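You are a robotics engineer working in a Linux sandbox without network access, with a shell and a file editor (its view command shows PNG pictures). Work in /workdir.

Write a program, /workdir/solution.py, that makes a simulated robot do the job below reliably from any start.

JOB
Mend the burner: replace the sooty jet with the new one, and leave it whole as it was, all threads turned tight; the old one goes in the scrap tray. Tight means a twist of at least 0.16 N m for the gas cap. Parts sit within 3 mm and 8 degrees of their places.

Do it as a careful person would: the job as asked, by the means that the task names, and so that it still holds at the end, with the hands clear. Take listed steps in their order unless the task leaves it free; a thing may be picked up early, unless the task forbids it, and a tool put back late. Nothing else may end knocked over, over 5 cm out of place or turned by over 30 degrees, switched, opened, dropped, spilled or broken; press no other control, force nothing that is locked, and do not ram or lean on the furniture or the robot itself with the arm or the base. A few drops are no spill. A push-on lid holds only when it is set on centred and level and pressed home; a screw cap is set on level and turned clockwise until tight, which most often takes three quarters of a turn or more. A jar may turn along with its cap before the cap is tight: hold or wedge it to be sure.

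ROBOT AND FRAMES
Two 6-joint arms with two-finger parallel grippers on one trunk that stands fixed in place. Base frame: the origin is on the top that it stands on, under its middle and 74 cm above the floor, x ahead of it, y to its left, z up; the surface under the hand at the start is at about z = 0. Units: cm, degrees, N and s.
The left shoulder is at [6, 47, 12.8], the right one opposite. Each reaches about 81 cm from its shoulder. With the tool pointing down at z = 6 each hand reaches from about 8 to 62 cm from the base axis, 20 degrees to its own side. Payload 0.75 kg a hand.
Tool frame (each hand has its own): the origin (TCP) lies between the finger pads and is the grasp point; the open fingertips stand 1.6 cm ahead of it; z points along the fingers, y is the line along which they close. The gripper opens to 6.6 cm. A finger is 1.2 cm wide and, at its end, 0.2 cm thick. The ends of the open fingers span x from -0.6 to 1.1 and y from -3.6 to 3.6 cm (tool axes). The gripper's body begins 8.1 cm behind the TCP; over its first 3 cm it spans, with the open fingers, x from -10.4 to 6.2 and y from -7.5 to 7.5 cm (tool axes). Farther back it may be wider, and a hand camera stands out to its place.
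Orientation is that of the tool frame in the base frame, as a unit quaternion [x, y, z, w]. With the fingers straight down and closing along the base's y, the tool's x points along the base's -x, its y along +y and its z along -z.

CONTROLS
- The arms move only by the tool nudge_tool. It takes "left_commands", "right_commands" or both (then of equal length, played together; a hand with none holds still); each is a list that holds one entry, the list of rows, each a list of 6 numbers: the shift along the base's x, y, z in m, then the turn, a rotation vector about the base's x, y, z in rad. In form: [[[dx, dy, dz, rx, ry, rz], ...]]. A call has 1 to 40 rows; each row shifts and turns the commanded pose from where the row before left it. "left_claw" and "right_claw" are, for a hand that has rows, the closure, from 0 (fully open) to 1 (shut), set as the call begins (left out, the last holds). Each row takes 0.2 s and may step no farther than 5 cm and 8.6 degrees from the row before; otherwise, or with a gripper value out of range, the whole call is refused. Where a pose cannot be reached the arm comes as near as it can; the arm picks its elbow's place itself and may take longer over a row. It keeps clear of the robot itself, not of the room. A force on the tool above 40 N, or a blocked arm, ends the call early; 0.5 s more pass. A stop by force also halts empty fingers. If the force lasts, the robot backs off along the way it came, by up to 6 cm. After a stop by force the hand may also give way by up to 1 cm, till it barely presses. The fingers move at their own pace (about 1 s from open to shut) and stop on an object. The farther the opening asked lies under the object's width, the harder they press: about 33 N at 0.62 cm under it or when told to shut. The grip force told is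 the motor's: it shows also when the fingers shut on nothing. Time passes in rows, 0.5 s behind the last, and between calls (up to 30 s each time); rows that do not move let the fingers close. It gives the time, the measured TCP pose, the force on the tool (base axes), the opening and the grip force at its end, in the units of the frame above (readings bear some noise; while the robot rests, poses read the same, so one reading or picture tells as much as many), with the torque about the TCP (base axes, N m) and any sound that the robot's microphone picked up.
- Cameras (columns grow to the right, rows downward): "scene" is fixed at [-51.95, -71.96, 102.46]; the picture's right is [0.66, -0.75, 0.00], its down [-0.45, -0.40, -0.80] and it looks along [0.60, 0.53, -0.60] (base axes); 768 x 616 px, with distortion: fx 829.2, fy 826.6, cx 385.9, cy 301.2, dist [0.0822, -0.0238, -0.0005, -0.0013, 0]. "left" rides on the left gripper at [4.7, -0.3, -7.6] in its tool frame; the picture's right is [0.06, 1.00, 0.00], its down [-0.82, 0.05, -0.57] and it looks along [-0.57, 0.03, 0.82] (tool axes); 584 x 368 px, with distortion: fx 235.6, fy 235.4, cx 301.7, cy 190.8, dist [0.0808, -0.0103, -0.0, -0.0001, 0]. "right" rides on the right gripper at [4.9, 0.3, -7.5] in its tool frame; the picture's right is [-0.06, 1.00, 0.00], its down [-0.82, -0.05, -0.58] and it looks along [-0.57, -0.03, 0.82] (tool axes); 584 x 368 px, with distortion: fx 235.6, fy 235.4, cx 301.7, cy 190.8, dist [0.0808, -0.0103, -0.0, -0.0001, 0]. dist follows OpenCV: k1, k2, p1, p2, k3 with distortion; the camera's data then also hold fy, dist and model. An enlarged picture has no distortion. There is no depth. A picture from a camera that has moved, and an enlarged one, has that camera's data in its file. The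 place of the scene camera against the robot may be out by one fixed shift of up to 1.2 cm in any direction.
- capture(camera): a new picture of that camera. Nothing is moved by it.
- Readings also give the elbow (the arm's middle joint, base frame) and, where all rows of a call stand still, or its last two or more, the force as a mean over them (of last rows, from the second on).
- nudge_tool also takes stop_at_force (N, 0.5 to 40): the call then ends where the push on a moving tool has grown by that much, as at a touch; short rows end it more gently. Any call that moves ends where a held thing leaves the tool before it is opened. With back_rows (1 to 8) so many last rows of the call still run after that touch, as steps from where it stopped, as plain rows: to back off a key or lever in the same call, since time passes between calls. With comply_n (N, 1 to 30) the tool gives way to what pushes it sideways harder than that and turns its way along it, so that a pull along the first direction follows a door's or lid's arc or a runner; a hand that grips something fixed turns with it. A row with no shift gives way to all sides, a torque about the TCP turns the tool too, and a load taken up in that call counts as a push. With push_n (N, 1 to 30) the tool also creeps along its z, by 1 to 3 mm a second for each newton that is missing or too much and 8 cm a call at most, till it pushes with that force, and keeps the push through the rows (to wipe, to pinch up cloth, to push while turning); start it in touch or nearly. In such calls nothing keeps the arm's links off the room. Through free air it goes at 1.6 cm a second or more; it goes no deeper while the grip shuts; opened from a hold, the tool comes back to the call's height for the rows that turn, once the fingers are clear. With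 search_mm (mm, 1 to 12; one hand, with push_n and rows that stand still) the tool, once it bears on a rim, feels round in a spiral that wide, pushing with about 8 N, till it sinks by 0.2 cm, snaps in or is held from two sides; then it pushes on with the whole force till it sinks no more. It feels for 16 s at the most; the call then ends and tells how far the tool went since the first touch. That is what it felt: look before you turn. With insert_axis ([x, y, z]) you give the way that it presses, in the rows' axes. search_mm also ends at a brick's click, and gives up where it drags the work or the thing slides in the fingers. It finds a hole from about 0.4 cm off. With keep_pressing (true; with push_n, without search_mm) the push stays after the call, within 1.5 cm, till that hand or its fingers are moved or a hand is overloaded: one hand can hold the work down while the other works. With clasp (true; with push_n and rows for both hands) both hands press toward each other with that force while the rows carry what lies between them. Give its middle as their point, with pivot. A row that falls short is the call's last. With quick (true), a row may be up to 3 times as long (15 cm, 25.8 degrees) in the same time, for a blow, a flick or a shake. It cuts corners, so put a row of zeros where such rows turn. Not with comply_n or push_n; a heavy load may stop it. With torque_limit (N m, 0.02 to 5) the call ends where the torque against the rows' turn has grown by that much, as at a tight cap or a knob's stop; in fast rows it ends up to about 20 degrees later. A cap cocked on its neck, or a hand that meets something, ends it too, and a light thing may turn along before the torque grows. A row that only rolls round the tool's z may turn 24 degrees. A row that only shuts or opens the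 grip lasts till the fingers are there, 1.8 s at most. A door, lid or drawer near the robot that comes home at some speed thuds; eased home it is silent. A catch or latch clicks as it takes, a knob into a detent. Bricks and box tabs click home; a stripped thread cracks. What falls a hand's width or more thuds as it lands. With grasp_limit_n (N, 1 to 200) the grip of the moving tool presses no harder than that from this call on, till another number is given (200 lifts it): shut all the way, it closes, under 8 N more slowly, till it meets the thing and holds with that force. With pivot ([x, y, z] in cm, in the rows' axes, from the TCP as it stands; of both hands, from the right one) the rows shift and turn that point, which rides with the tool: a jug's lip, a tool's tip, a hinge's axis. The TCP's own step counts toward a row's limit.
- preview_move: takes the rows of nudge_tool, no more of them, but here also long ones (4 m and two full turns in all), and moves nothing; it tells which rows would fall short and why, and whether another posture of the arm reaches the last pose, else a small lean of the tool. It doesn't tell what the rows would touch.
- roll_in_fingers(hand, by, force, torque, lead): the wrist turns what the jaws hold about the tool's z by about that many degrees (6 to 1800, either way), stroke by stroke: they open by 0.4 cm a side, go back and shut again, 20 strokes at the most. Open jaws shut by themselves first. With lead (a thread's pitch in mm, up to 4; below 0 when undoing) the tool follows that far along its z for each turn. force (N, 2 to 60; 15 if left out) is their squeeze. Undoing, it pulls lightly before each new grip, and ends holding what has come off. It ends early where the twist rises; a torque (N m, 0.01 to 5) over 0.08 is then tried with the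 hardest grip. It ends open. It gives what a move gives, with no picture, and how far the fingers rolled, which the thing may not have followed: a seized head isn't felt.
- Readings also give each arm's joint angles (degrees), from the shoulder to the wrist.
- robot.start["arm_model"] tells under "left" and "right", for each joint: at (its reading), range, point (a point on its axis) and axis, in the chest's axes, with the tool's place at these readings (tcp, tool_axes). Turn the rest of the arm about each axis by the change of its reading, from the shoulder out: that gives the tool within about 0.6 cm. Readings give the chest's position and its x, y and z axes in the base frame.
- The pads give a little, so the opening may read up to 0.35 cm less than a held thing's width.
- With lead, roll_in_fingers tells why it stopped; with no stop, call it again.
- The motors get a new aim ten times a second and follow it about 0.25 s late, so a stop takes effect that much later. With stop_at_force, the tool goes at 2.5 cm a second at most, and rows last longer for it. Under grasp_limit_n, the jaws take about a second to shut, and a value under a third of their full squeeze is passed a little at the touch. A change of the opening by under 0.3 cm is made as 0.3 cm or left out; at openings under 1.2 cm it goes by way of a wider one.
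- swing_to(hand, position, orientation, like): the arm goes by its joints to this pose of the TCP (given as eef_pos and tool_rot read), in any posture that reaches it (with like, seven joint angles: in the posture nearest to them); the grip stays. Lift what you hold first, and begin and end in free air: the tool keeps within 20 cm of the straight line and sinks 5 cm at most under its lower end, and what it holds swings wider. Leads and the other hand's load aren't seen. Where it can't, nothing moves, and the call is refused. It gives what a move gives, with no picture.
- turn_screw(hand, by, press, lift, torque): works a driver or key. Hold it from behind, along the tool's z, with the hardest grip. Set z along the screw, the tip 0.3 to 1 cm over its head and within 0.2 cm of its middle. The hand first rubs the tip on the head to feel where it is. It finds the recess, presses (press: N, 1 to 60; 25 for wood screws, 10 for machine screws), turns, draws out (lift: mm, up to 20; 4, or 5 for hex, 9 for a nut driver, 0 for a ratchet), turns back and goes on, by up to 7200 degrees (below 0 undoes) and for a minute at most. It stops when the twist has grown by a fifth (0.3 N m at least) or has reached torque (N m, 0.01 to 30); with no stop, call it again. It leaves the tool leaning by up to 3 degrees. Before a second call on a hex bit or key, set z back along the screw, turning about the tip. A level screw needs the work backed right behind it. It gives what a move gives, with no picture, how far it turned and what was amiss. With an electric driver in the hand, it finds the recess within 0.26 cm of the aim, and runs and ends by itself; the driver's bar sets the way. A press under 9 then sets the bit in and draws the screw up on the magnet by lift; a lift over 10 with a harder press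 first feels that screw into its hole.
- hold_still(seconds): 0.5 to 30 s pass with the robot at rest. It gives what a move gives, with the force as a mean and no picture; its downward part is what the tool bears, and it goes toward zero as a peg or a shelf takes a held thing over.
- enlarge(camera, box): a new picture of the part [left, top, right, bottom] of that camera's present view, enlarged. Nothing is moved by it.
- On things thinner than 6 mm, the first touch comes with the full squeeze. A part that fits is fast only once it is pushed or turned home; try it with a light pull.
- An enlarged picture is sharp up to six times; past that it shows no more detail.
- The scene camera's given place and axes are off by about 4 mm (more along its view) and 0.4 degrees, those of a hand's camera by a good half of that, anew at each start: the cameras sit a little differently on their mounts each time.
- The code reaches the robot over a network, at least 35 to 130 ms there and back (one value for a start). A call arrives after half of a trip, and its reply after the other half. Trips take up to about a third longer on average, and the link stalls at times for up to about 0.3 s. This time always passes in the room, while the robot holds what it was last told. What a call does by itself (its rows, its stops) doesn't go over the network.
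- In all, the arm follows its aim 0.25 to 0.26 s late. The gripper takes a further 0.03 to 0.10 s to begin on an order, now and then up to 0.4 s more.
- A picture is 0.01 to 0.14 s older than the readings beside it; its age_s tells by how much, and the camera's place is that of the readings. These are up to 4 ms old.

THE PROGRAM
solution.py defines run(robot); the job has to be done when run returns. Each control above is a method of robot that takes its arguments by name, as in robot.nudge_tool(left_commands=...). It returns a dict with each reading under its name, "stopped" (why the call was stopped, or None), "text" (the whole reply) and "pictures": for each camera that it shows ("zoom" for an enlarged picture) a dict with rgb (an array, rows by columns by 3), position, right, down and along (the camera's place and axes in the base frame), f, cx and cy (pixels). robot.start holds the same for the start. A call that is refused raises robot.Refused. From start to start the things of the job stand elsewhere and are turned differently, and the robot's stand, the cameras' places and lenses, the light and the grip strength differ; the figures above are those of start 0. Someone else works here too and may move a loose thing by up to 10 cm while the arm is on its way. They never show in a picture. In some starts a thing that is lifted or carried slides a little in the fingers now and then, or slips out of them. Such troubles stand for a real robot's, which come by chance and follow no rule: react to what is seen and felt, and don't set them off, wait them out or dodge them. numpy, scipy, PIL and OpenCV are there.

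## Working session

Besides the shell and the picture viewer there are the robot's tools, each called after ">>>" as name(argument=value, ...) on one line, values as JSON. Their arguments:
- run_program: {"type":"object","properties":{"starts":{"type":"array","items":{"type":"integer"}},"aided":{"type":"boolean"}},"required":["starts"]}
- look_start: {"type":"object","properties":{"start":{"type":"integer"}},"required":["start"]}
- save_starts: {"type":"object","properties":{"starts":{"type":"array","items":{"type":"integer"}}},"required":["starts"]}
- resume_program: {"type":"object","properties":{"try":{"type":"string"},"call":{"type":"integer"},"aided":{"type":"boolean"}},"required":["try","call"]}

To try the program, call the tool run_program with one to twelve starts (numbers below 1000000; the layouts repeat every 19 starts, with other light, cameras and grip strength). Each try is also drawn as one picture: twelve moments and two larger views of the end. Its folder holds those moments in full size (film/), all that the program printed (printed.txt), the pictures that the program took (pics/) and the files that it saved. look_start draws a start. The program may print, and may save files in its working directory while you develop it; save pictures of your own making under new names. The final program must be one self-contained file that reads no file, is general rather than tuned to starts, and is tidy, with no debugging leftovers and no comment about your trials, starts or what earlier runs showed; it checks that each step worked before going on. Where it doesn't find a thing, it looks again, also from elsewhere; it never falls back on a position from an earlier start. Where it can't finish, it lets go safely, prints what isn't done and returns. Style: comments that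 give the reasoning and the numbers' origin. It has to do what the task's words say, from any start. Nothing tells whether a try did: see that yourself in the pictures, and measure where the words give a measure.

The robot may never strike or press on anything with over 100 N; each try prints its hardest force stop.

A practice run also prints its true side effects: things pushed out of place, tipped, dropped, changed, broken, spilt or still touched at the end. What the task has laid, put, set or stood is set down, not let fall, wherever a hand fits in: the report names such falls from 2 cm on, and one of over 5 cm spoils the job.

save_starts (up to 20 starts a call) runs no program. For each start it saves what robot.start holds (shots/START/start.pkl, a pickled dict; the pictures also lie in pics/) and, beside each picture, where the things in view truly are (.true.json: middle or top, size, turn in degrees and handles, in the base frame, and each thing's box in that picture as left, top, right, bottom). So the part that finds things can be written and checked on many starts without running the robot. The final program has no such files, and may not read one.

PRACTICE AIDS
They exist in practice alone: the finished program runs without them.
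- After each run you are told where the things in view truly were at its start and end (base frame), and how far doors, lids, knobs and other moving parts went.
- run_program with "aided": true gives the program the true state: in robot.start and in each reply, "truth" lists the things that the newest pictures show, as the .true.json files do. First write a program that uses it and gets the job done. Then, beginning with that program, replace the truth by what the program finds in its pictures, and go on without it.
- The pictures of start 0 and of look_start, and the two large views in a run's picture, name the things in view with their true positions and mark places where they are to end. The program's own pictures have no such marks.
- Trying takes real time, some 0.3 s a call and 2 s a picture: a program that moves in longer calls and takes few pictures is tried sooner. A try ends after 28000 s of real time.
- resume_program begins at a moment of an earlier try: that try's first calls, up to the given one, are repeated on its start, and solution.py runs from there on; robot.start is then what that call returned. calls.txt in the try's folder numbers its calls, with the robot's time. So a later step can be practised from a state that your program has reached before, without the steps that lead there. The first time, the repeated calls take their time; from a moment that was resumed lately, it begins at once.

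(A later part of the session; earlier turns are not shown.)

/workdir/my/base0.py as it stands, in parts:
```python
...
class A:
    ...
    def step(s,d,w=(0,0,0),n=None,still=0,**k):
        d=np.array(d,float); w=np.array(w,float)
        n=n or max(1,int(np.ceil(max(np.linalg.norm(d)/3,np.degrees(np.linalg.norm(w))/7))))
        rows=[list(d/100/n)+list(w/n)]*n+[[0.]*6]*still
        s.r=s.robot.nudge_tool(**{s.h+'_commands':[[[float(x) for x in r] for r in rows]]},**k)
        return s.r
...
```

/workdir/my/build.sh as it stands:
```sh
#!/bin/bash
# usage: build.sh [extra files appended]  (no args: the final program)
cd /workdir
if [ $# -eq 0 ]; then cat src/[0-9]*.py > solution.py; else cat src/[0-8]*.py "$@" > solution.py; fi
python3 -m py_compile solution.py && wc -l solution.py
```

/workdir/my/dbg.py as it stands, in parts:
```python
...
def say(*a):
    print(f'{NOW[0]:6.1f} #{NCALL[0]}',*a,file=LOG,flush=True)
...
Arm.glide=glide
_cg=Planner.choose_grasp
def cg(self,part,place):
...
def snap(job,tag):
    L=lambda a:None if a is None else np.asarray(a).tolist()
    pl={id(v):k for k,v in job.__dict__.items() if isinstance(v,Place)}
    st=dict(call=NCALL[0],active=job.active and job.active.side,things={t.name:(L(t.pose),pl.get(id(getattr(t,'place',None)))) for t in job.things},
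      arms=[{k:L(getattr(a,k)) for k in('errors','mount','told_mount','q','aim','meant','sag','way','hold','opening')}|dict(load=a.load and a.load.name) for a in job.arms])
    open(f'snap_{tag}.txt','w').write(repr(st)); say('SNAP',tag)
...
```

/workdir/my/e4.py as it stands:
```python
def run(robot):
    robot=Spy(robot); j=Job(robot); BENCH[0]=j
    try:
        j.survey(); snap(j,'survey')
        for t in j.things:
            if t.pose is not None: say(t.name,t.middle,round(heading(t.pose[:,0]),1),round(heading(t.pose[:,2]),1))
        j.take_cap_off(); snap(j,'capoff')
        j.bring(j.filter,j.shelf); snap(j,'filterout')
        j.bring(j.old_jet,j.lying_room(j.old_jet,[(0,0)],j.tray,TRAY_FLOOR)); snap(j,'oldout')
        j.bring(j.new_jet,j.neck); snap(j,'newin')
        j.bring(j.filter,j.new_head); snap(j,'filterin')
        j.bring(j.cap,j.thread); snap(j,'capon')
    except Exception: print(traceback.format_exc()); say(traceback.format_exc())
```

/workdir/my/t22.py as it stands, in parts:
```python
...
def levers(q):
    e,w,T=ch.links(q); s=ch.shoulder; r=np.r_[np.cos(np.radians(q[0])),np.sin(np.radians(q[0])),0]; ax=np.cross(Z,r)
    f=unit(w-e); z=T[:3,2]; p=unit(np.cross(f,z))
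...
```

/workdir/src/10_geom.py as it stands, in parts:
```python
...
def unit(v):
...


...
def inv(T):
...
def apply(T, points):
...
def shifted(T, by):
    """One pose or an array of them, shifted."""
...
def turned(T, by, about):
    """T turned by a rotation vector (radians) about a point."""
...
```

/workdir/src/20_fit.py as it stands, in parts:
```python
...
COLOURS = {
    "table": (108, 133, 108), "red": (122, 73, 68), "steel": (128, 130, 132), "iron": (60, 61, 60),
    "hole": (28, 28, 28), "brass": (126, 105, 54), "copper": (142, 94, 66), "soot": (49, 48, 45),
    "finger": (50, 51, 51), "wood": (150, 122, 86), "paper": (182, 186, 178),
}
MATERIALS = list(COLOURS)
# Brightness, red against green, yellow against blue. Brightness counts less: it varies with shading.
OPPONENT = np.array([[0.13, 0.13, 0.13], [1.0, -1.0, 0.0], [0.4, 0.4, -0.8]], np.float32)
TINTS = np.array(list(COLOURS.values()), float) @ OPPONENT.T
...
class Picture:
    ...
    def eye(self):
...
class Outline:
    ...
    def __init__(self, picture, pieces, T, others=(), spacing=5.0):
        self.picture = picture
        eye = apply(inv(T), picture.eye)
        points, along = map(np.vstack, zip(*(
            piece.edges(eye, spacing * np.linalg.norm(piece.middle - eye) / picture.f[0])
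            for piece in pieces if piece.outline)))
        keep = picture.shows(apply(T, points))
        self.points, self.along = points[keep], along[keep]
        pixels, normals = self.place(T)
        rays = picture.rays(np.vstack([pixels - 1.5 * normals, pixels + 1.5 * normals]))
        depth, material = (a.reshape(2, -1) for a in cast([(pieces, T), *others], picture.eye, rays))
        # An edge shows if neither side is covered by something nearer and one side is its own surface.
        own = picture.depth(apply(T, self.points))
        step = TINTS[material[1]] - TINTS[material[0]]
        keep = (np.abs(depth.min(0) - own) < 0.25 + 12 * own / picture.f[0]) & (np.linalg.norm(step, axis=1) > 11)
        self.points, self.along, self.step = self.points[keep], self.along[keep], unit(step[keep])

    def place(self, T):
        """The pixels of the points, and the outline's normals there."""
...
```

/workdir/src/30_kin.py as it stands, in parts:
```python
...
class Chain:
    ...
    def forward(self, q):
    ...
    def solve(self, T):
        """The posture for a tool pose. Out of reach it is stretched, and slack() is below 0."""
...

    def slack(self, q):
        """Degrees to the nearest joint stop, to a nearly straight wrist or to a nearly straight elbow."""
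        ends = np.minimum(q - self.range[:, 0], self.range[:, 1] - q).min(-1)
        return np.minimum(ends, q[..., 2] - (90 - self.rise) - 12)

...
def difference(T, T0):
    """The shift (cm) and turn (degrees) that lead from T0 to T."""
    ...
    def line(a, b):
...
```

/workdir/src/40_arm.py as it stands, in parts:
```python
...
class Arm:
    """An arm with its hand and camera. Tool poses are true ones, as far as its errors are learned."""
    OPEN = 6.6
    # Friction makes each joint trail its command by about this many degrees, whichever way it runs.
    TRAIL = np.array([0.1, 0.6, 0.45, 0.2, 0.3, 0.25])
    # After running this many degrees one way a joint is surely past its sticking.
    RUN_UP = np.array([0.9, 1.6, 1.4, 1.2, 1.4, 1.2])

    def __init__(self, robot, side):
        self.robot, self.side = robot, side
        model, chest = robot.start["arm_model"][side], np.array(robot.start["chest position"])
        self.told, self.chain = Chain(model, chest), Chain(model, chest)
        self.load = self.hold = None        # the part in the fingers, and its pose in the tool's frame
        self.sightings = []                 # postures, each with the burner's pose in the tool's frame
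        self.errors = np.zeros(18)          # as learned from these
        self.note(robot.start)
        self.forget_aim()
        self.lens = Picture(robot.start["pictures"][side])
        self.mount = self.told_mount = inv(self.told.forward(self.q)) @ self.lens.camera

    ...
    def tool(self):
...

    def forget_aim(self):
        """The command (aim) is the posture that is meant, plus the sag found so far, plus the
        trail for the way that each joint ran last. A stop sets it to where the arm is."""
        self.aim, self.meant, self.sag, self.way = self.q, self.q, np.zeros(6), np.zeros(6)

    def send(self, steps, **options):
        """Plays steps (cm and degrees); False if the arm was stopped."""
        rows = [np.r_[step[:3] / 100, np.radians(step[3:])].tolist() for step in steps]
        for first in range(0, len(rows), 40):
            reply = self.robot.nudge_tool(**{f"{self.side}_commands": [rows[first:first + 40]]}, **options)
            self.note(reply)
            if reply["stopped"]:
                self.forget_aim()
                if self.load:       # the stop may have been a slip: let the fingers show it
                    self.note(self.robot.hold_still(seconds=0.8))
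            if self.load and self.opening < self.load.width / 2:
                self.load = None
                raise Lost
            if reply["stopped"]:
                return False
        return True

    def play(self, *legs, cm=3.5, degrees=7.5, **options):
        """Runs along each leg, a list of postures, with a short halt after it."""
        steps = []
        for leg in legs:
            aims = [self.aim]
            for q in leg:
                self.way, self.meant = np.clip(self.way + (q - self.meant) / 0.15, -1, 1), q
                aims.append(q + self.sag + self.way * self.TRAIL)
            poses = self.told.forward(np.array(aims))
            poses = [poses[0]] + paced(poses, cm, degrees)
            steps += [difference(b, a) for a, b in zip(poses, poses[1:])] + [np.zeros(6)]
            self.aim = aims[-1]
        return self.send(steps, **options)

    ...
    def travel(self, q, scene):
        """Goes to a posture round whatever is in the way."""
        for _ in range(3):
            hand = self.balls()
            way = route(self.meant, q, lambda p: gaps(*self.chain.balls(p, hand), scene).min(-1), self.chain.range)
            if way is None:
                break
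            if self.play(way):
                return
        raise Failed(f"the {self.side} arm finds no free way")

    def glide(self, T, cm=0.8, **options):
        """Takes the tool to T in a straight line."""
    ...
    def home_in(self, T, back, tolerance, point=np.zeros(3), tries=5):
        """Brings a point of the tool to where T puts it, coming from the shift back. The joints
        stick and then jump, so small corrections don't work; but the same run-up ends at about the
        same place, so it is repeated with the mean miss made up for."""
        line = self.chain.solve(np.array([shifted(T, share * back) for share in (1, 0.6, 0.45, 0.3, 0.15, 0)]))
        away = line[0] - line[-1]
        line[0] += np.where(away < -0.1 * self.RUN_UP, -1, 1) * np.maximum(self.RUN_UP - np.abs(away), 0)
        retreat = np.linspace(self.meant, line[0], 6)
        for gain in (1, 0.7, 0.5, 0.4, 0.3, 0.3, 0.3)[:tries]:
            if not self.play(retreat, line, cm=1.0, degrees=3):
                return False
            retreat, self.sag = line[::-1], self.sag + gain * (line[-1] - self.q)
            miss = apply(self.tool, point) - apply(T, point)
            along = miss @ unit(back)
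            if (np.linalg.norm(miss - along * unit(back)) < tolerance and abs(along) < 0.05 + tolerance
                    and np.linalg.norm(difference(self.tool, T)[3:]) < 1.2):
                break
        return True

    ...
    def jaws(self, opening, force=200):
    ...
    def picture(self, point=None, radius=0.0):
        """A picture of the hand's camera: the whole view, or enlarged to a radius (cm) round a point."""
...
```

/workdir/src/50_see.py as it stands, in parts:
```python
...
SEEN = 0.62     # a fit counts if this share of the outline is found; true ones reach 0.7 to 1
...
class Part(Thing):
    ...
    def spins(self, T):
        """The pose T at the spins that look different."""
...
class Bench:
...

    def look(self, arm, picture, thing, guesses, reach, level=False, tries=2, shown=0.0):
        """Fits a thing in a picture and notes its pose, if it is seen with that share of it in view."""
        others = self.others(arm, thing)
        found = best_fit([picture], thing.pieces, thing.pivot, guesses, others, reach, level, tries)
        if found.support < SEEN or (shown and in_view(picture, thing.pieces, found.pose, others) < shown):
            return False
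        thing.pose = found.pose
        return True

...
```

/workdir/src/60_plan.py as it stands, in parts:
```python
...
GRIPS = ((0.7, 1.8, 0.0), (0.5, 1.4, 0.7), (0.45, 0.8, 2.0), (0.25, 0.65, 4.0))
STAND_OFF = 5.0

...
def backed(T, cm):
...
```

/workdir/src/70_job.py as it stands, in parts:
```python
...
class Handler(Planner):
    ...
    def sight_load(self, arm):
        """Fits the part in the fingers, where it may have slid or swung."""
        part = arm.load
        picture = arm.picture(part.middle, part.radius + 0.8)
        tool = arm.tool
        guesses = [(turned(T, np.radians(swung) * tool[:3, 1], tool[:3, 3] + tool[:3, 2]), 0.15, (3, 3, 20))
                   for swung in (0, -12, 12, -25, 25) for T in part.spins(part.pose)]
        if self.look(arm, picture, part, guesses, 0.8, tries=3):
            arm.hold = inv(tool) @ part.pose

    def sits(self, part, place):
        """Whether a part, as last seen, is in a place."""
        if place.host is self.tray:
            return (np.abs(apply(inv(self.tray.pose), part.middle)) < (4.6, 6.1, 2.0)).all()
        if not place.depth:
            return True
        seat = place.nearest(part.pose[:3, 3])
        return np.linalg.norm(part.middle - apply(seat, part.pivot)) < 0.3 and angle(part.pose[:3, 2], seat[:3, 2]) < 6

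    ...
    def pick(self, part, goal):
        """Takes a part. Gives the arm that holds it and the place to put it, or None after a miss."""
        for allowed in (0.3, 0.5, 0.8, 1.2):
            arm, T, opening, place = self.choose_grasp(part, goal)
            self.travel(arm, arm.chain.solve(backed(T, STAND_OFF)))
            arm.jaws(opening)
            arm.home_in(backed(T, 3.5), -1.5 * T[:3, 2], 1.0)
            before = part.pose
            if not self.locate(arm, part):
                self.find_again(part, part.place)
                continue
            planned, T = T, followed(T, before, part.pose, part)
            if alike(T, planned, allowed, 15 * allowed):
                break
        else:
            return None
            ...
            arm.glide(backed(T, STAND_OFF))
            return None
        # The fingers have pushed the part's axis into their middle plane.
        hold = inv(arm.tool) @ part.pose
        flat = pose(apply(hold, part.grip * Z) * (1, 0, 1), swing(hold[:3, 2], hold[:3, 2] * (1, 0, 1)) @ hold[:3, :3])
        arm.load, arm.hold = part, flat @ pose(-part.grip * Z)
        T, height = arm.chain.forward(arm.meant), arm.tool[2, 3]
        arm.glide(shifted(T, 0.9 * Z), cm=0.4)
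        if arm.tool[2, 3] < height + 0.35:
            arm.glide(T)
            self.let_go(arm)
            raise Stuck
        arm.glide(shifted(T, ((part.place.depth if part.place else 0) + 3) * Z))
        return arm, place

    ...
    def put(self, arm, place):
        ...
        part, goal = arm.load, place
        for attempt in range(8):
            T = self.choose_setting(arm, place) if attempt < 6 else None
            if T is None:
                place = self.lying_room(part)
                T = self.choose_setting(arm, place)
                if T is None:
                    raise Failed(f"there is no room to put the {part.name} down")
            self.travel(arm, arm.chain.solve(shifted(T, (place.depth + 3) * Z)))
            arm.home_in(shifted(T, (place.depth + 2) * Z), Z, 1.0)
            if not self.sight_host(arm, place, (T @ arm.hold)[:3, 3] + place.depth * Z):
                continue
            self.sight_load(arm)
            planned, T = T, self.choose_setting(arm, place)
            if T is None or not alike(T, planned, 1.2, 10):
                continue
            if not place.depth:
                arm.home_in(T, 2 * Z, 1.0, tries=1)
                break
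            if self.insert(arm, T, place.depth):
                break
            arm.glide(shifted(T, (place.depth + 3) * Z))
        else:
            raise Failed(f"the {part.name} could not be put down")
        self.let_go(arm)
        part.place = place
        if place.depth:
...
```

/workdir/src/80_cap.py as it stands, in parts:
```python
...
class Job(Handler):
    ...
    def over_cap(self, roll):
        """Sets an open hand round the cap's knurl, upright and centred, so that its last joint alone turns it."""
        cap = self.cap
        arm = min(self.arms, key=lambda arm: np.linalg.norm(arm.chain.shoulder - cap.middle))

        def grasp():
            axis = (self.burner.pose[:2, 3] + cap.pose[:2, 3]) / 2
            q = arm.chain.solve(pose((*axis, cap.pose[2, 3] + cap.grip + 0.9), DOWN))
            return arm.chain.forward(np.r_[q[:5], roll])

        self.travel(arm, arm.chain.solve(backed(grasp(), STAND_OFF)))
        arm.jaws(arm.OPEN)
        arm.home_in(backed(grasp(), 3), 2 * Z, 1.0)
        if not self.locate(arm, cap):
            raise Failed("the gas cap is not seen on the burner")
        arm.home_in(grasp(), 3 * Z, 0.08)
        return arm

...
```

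```bash
cd /workdir
python3 - <<'E'
p='src/30_kin.py'; s=open(p).read()
s=s.replace('''    def slack(self, q):''','''    def levers(self, q):
        """The lever (cm) that the hand's weight has on each joint."""
        def height(q):
            return self.forward(q)[..., 2, :] @ (0, 0, -10, 1)
        return (height(q[..., None, :] + 0.01 * np.eye(6)) - height(q)[..., None]) / np.radians(0.01)

    def slack(self, q):''')
open(p,'w').write(s)

p='src/40_arm.py'; s=open(p).read()
a=s.index('    # Friction makes each joint'); b=s.index('    def __init__(self, robot, side)')
s=s[:a]+'''    # A joint rests short of its command: by YIELD degrees for each cm of the weight's lever, and by
    # its friction whichever way it ran last, which at the shoulder grows with the lever. The numbers
    # are fitted to postures that were each reached from two sides; 0.1 to 0.2 degrees are left to chance.
    YIELD = np.array([0, 0.026, 0.012, 0.045, 0.015, 0])
    FRICTION, LOADED_FRICTION = np.array([0.14, 0.25, 0.39, 0.17, 0.23, 0.17]), np.array([0, 0.017, 0, 0, 0, 0])
    # After running this many degrees one way a joint is surely past its sticking.
    RUN_UP = np.array([0.7, 1.0, 1.0, 1.0, 1.0, 1.0])

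'''+s[b:]
s=s.replace('''        self.forget_aim()
        self.lens''','''        self.forget_aim(0.7)
        self.lens''')
a=s.index('    def forget_aim('); b=s.index('    def send(')
s=s[:a]+'''    def forget_aim(self, sagged=0.0):
        """The robot doesn't tell its command (aim), so that is kept track of. A stop sets it to about
        where the arm is. meant is the posture that it should lead to, way how each joint ran last."""
        self.aim = self.q + sagged * self.YIELD * self.told.levers(self.q)
        self.meant, self.way, self.doubt = self.q, np.zeros(6), 1.0

    def correct_aim(self, gain):
        """Puts a share of the last miss, in free air, down to the aim not being where it was thought."""
        self.aim = self.aim + max(gain, self.doubt) * (self.q - self.meant) * (np.abs(self.way) == 1)
        self.doubt /= 2

'''+s[b:]
s=s.replace('''            for q in leg:
                self.way, self.meant = np.clip(self.way + (q - self.meant) / 0.15, -1, 1), q
                aims.append(q + self.sag + self.way * self.TRAIL)
''','''            for q, lever in zip(leg, self.told.levers(leg)):
                self.way, self.meant = np.clip(self.way + (q - self.meant) / 0.15, -1, 1), q
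                aims.append(q + self.YIELD * lever + self.way * (self.FRICTION + self.LOADED_FRICTION * np.abs(lever)))
''')
s=s.replace('''            if self.play(way):
                return
''','''            if self.play(way):
                return self.correct_aim(0.3)
''')
s=s.replace('''        for gain in (1, 0.7, 0.5, 0.4, 0.3, 0.3, 0.3)[:tries]:''','''        for gain in (0.7, 0.5, 0.4, 0.3, 0.3)[:tries]:''')
s=s.replace('''            retreat, self.sag = line[::-1], self.sag + gain * (line[-1] - self.q)
''','''            self.correct_aim(gain)
            retreat = line[::-1]
''')
open(p,'w').write(s)

p='src/70_job.py'; s=open(p).read()
s=s.replace('''            self.travel(arm, arm.chain.solve(backed(T, STAND_OFF)))
            arm.jaws(opening)
            arm.home_in(backed(T, 3.5), -1.5 * T[:3, 2], 1.0)
''','''            self.travel(arm, arm.chain.solve(backed(T, STAND_OFF)))
            arm.jaws(opening)
''')
s=s.replace('''            self.travel(arm, arm.chain.solve(shifted(T, (place.depth + 3) * Z)))
            arm.home_in(shifted(T, (place.depth + 2) * Z), Z, 1.0)
''','''            self.travel(arm, arm.chain.solve(shifted(T, (place.depth + 2.5) * Z)))
''')
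s=s.replace('''                arm.home_in(T, 2 * Z, 1.0, tries=1)
''','''                arm.home_in(shifted(T, 0.8 * Z), 1.5 * Z, 0.3)
                arm.glide(T, cm=0.5)
''')
s=s.replace("if arm.tool[2, 3] < height + 0.35:","if part is self.cap and arm.tool[2, 3] < height + 0.35:")
open(p,'w').write(s)
p='src/60_plan.py'; s=open(p).read()
s=s.replace("STAND_OFF = 5.0","STAND_OFF = 4.5")
open(p,'w').write(s)
p='src/80_cap.py'; s=open(p).read()
s=s.replace('''        arm.home_in(backed(grasp(), 3), 2 * Z, 1.0)
''','')
open(p,'w').write(s)
p='my/dbg.py'; s=open(p).read()
s=s.replace("'sag','way'","'doubt','way'")
s=s.replace("_cg=Planner","""_travel=Arm.travel
def travel(self,q,scene):
    _travel(self,q,scene); say('  travel miss',difference(self.tool,self.chain.forward(q)))
Arm.travel=travel
_cg=Planner""")
open(p,'w').write(s)
E
cat my/dbg.py | grep -n "sag"; python3 my/tile.py 3 560 runs/014_start4/fit020a* runs/014_start4/fit021a* runs/014_start4/fit024a* runs/014_start4/fit025a* runs/014_start4/fit027a* runs/014_start4/fit029a*  runs/014_start4/fit030a* runs/014_start4/fit031a* runs/014_start4/fit023a*;  grep "fit.*sup" runs/014_start3/log.txt | cut -c1-150
```

```text
   6.5 #7   fit1 BURNER sup 0.32 at [19.85 40.    8.15] moved [-1.75 -0.4   0.15] rot [ 0.2 -0.9  2. ] z [-0.02 -0.    1.  ] 0.2s
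   6.5 #7   fit2 BURNER sup 0.31 at [20.99 40.07  8.2 ] moved [-0.61 -0.33  0.2 ] rot [ -5.5  -0.8 167. ] z [-0.07 -0.    1.  ] 0.9s
  10.9 #10   fit3 BURNER sup 0.79 at [23.28  3.85  7.34] moved [ 0.48 -4.15 -0.66] rot [ 2.5 -0.4  1.7] z [-0.01 -0.04  1.  ] 0.2s
  13.3 #12   fit4 fingers sup 1.00 at [21.72 25.4  28.79] moved [ 0.18 -0.03  0.09] rot [-0.1  0.  -0.2] z [-0.1   0.15 -0.98] 0.0s
  15.7 #14   fit5 whole sup 0.94 at [22.96  3.49  8.59] moved [-0.32 -0.32  0.26] rot [ 0.5 -0.3  0.3] z [-0.01 -0.05  1.  ] 0.1s
  20.3 #16   fit6 whole sup 0.92 at [22.43  1.59  9.06] moved [-0.11 -0.13  0.06] rot [-0.   1.1 -0.5] z [0.02 0.   1.  ] 0.2s
  25.6 #18   fit7 whole sup 0.81 at [22.25  1.8   8.7 ] moved [-0.15  0.1  -0.3 ] rot [ 0.3  0.4 -0. ] z [ 0.01 -0.    1.  ] 0.2s
  29.5 #20   fit8 whole sup 0.97 at [22.37  1.75  8.99] moved [-0.    0.03 -0.01] rot [-0.1  0.  -0. ] z [0. 0. 1.] 0.2s
  42.6 #25   fit9 fingers sup 0.96 at [ 25.56 -28.78  26.81] moved [-0.19  0.04  0.07] rot [ 0.1 -0.1  0.1] z [-0.41  0.32 -0.85] 0.0s
  45.8 #27   fit10 whole sup 0.94 at [20.29  1.25  9.22] moved [-2.09 -0.47  0.22] rot [0.7 6.2 1.2] z [ 0.11 -0.01  0.99] 0.1s
  50.1 #29   fit11 whole sup 0.92 at [23.06  1.27  8.95] moved [-0.03 -0.23 -0.05] rot [-0.3 -0.2 -0.3] z [-0.    0.01  1.  ] 0.1s
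  55.8 #31   fit12 whole sup 0.81 at [22.95  1.45  8.92] moved [ 0.   -0.02 -0.08] rot [ 0.1 -1.  -0.5] z [-0.02 -0.    1.  ] 0.3s
  60.6 #33   fit13 whole sup 0.88 at [22.65  1.43  8.95] moved [-0.03 -0.03 -0.05] rot [ 0.2 -0.2  0. ] z [-0. -0.  1.] 0.2s
  68.8 #39   fit14 RACK sup 0.94 at [ 22.25 -31.57   4.19] moved [-0.95 -1.57 -0.19] rot [ 0.1 -0.1 -0.7] z [-0. -0.  1.] 0.1s
  73.6 #45   fit15 NEW_JET sup 0.91 at [ 17.19 -12.91   0.47] moved [-0.01 -1.31 -0.15] rot [-1.6 -1.4 81.9] z [0.13 0.98 0.15] 0.3s
  80.2 #50   fit16 TRAY sup 0.74 at [23.54 37.23  1.33] moved [-0.06 -0.37 -0.17] rot [ 0.  -0.  -1.2] z [-0. -0.  1.] 0.2s
  93.9 #55   fit17 BURNER sup 0.94 at [22.67  1.41 13.84] moved [ 0.02 -0.05 -0.04] rot [-0.1 -0.1 -0.1] z [-0.  0.  1.] 0.2s
  93.9 #56   fit18 CAP sup 0.99 at [22.64  1.44 15.79] moved [-0.01 -0.02  0.02] rot [0.1 0.1 1.5] z [ 0. -0.  1.] 0.1s
 165.7 #83   fit19 BURNER sup 0.95 at [22.61  1.5  13.86] moved [-0.04  0.04 -0.02] rot [ 0.   0.1 -0. ] z [ 0. -0.  1.] 0.2s
 165.7 #84   fit20 CAP sup 1.00 at [22.62  1.47 16.36] moved [-0.03  0.03  0.  ] rot [-0.1 -0.1 -0.9] z [0. 0. 1.] 0.1s
 183.0 #91   fit21 CAP sup 0.96 at [46.06 24.11  5.81] moved [ 0.02 -0.03  0.07] rot [ 0.2 -0.2  0.2] z [-0.01  0.01  1.  ] 0.2s
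 189.7 #95   fit22 CAP sup 1.00 at [45.97 24.08  3.09] moved [-0.01  0.08  0.  ] rot [-0.1 -0.1  1.3] z [0. 0. 1.] 0.1s
 209.3 #101   fit23 BURNER sup 0.97 at [22.65  1.52 13.92] moved [0.01 0.06 0.04] rot [0.1 0.  0. ] z [ 0. -0.  1.] 0.2s
 209.3 #102   fit24 OLD_JET sup 0.90 at [22.64  1.45 12.78] moved [-0.   -0.01  0.  ] rot [ 0.  0. -0.] z [ 0. -0.  1.] 0.1s
 209.3 #103   fit25 FILTER sup 1.00 at [22.64  1.45 15.71] moved [-0.   -0.01  0.01] rot [ 0.   0.2 -1.7] z [ 0. -0.  1.] 0.1s
 230.0 #111   fit26 RACK sup 0.90 at [ 22.13 -31.51   4.24] moved [-0.13  0.06  0.04] rot [-0. -0.  0.] z [-0. -0.  1.] 0.1s
 230.0 #112   fit27 FILTER sup 0.54 at [ 22.23 -36.66   7.21] moved [-0.1  -0.11 -0.04] rot [2.5 1.9 0.4] z [ 0.03 -0.05  1.  ] 0.3s
 238.2 #117   fit28 RACK sup 0.91 at [ 22.24 -31.56   4.23] moved [-0.01  0.01  0.03] rot [-0. -0.  0.] z [-0. -0.  1.] 0.1s
 238.2 #118   fit29 FILTER sup 1.00 at [ 22.11 -36.75   4.54] moved [-0.08 -0.17 -0.06] rot [-0.  0. -0.] z [-0. -0.  1.] 0.1s
 253.0 #124   fit30 BURNER sup 0.92 at [22.78  1.54 13.85] moved [ 0.13  0.08 -0.03] rot [-0.1 -0.  -0. ] z [-0.  0.  1.] 0.2s
 253.0 #125   fit31 OLD_JET sup 0.95 at [22.69  1.56 12.82] moved [0.05 0.11 0.03] rot [-0.1 -0.   0.2] z [0. 0. 1.] 0.1s
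```

View /workdir/my/t.png

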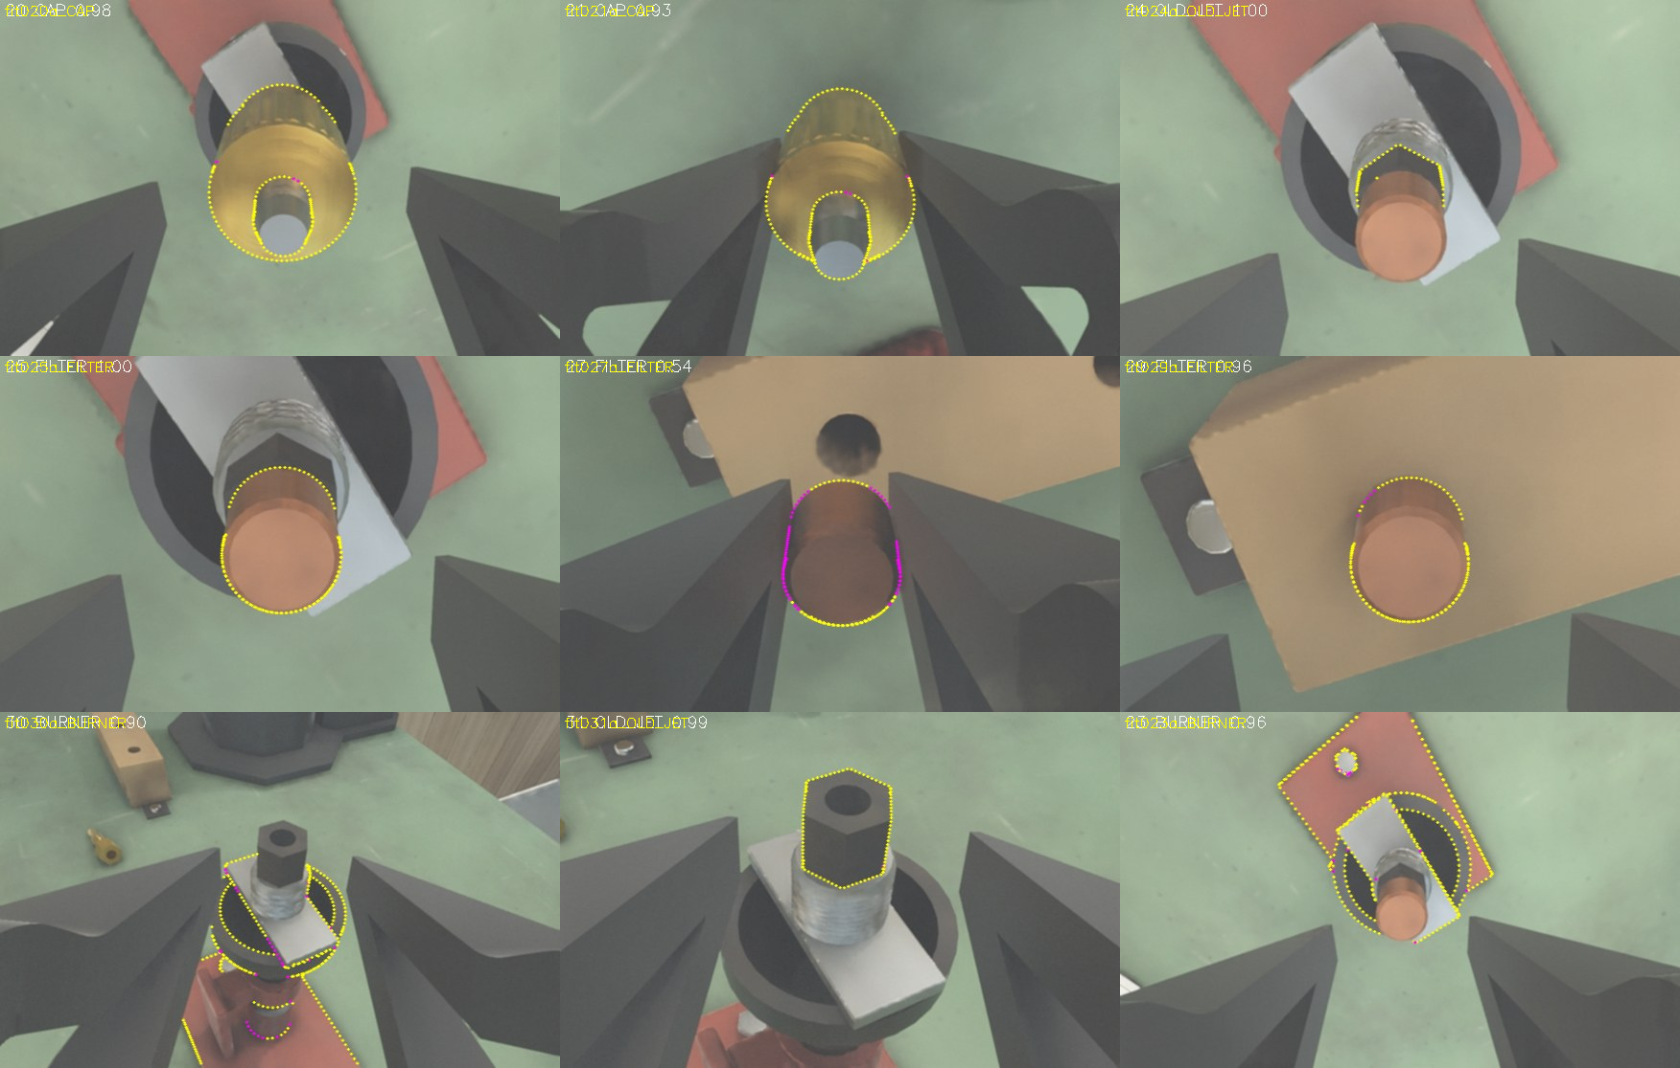

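```bash
cd /workdir && python3 - <<'E'
p='src/20_fit.py'; s=open(p).read()
s=s.replace('''        self.points, self.along, self.step = self.points[keep], self.along[keep], unit(step[keep])
''','''        if pieces[0].material != FINGER:    # next to a finger a part lies in deep shade
            keep &= (material != FINGER).all(0)
        self.points, self.along, self.step = self.points[keep], self.along[keep], unit(step[keep])
''')
s=s.replace('''MATERIALS = list(COLOURS)
''','''MATERIALS = list(COLOURS)
FINGER = MATERIALS.index("finger")
''')
open(p,'w').write(s)
p='src/50_see.py'; s=open(p).read()
s=s.replace("tries=2, shown=0.0):","tries=2, least=SEEN, shown=0.0):").replace("if found.support < SEEN or (shown","if found.support < least or (shown")
open(p,'w').write(s)
p='src/70_job.py'; s=open(p).read()
a=s.index('        picture = arm.picture(part.middle, part.radius + 0.8)'); b=s.index('    def sits(')
s=s[:a]+'''        picture = arm.picture(part.middle, part.radius + 1.0)
        tool, spread = arm.tool, ((0.08, 0.08, 0.25), (2, 2, 20))
        same = [(T, *spread) for T in part.spins(part.pose)]
        moved = [(turned(backed(T, slid), np.radians(swung) * tool[:3, 1], apply(tool, Z)), 0.2, (5, 5, 20))
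                 for T, *_ in same for slid in (0, 0.5) for swung in (0, -12, 12, -25, 25)]
        for guesses, reach, least in ((same, 0.3, 0.85), (moved, 0.8, 0.8), (same, 0.3, SEEN)):
            if self.look(arm, picture, part, guesses, reach, tries=3, least=least):
                arm.hold = inv(tool) @ part.pose
                break

'''+s[b:]
open(p,'w').write(s)
E
my/build.sh my/dbg.py my/e4.py
```

```text
1606 solution.py
```

>>> run_program(starts=[4,0], aided=true)

```text
start 4: the program ran to its end; ended at 376 s after 196 calls; force stops 0; side effects: none; picture: runs/016_start4/film.png
truly, at the start (base frame, cm): new jet middle [27.9, -34.2, 0.6], turned 101.0 degrees; gas cap middle [22.0, -13.0, 15.8], turned -90.0 degrees; scrap tray top [22.0, 23.0, 0.4], turned -90.0 degrees; leaflet middle [57.2, -23.5, 13.3], turned -81.0 degrees; scrap tray middle [22.0, 23.0, 1.4], turned -90.0 degrees
truly, at the end (base frame, cm): new jet middle [22.0, -13.0, 12.8], turned 135.0 degrees; gas cap middle [22.0, -13.0, 16.4], turned 74.0 degrees; sooty jet middle [22.2, 22.8, 1.0], turned 170.0 degrees; scrap tray top [22.0, 23.0, 0.4], turned -90.0 degrees; leaflet middle [57.2, -23.5, 13.3], turned -81.0 degrees; scrap tray middle [22.0, 23.0, 1.4], turned -90.0 degrees
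truly, parts that move: ball valve lever turns from 90 (shut) to 0 (open) degrees: 0 at the start, 0 to 0 on the way, 0 at the end

start 0: the program ran to its end; ended at 538 s after 300 calls; force stops 0; side effects: none; picture: runs/016_start0/film.png
truly, at the start (base frame, cm): new jet middle [24.2, -4.5, 1.0], turned 98.0 degrees; gas cap middle [27.0, 2.0, 15.8], turned -90.0 degrees; scrap tray top [27.0, 38.0, 0.4], turned -90.0 degrees; leaflet middle [52.1, 1.7, 13.3], turned -92.0 degrees; scrap tray middle [27.0, 38.0, 1.4], turned -90.0 degrees
truly, at the end (base frame, cm): new jet middle [27.0, 2.0, 12.8], turned -121.0 degrees; gas filter middle [26.9, 2.0, 15.7], turned -95.0 degrees; gas cap middle [27.0, 2.0, 16.4], turned 74.0 degrees; sooty jet middle [27.3, 38.1, 1.0], turned -95.0 degrees; scrap tray top [27.0, 38.0, 0.4], turned -90.0 degrees; leaflet middle [52.1, 1.7, 13.3], turned -92.0 degrees; scrap tray middle [27.0, 38.0, 1.4], turned -90.0 degrees
```

```bash
cd /workdir; ls src my runs | head -100; wc -l src/*.py
```

```text
my:
D.pkl
a.png
b.png
ba.py
base0.py
build.sh
cam.py
dbg.py
dev.py
e1.py
e2.py
e3.py
e4.py
e5.py
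m0.png
m12.png
m18.png
m6.png
model0.py
mont.py
o1.txt
o2.txt
obs.pkl
old
t.png
t1.py
t10.py
t11.py
t12.py
t2.py
t20.py
t21.py
t22.py
t23.py
t24.py
t3.py
t4.py
t5.py
t6.py
t7.py
t7.txt
t8.py
t9.py
tile.py

runs:
002_start1
003_start1
004_start12
005_start12
006_start12
007_start12
008_start12
009_start12
010_start10
010_start3
010_start4
010_start6
011_start6
012_start16
012_start4
012_start7
013_start0
013_start12
013_start2
014_start3
014_start4
015_start1
015_start2
015_start5
016_start0
016_start4

src:
10_geom.py
20_fit.py
25_things.py
30_kin.py
40_arm.py
50_see.py
60_plan.py
70_job.py
80_cap.py
   84 src/10_geom.py
  345 src/20_fit.py
   61 src/25_things.py
  174 src/30_kin.py
  211 src/40_arm.py
  260 src/50_see.py
  125 src/60_plan.py
  179 src/70_job.py
   64 src/80_cap.py
 1503 total
```

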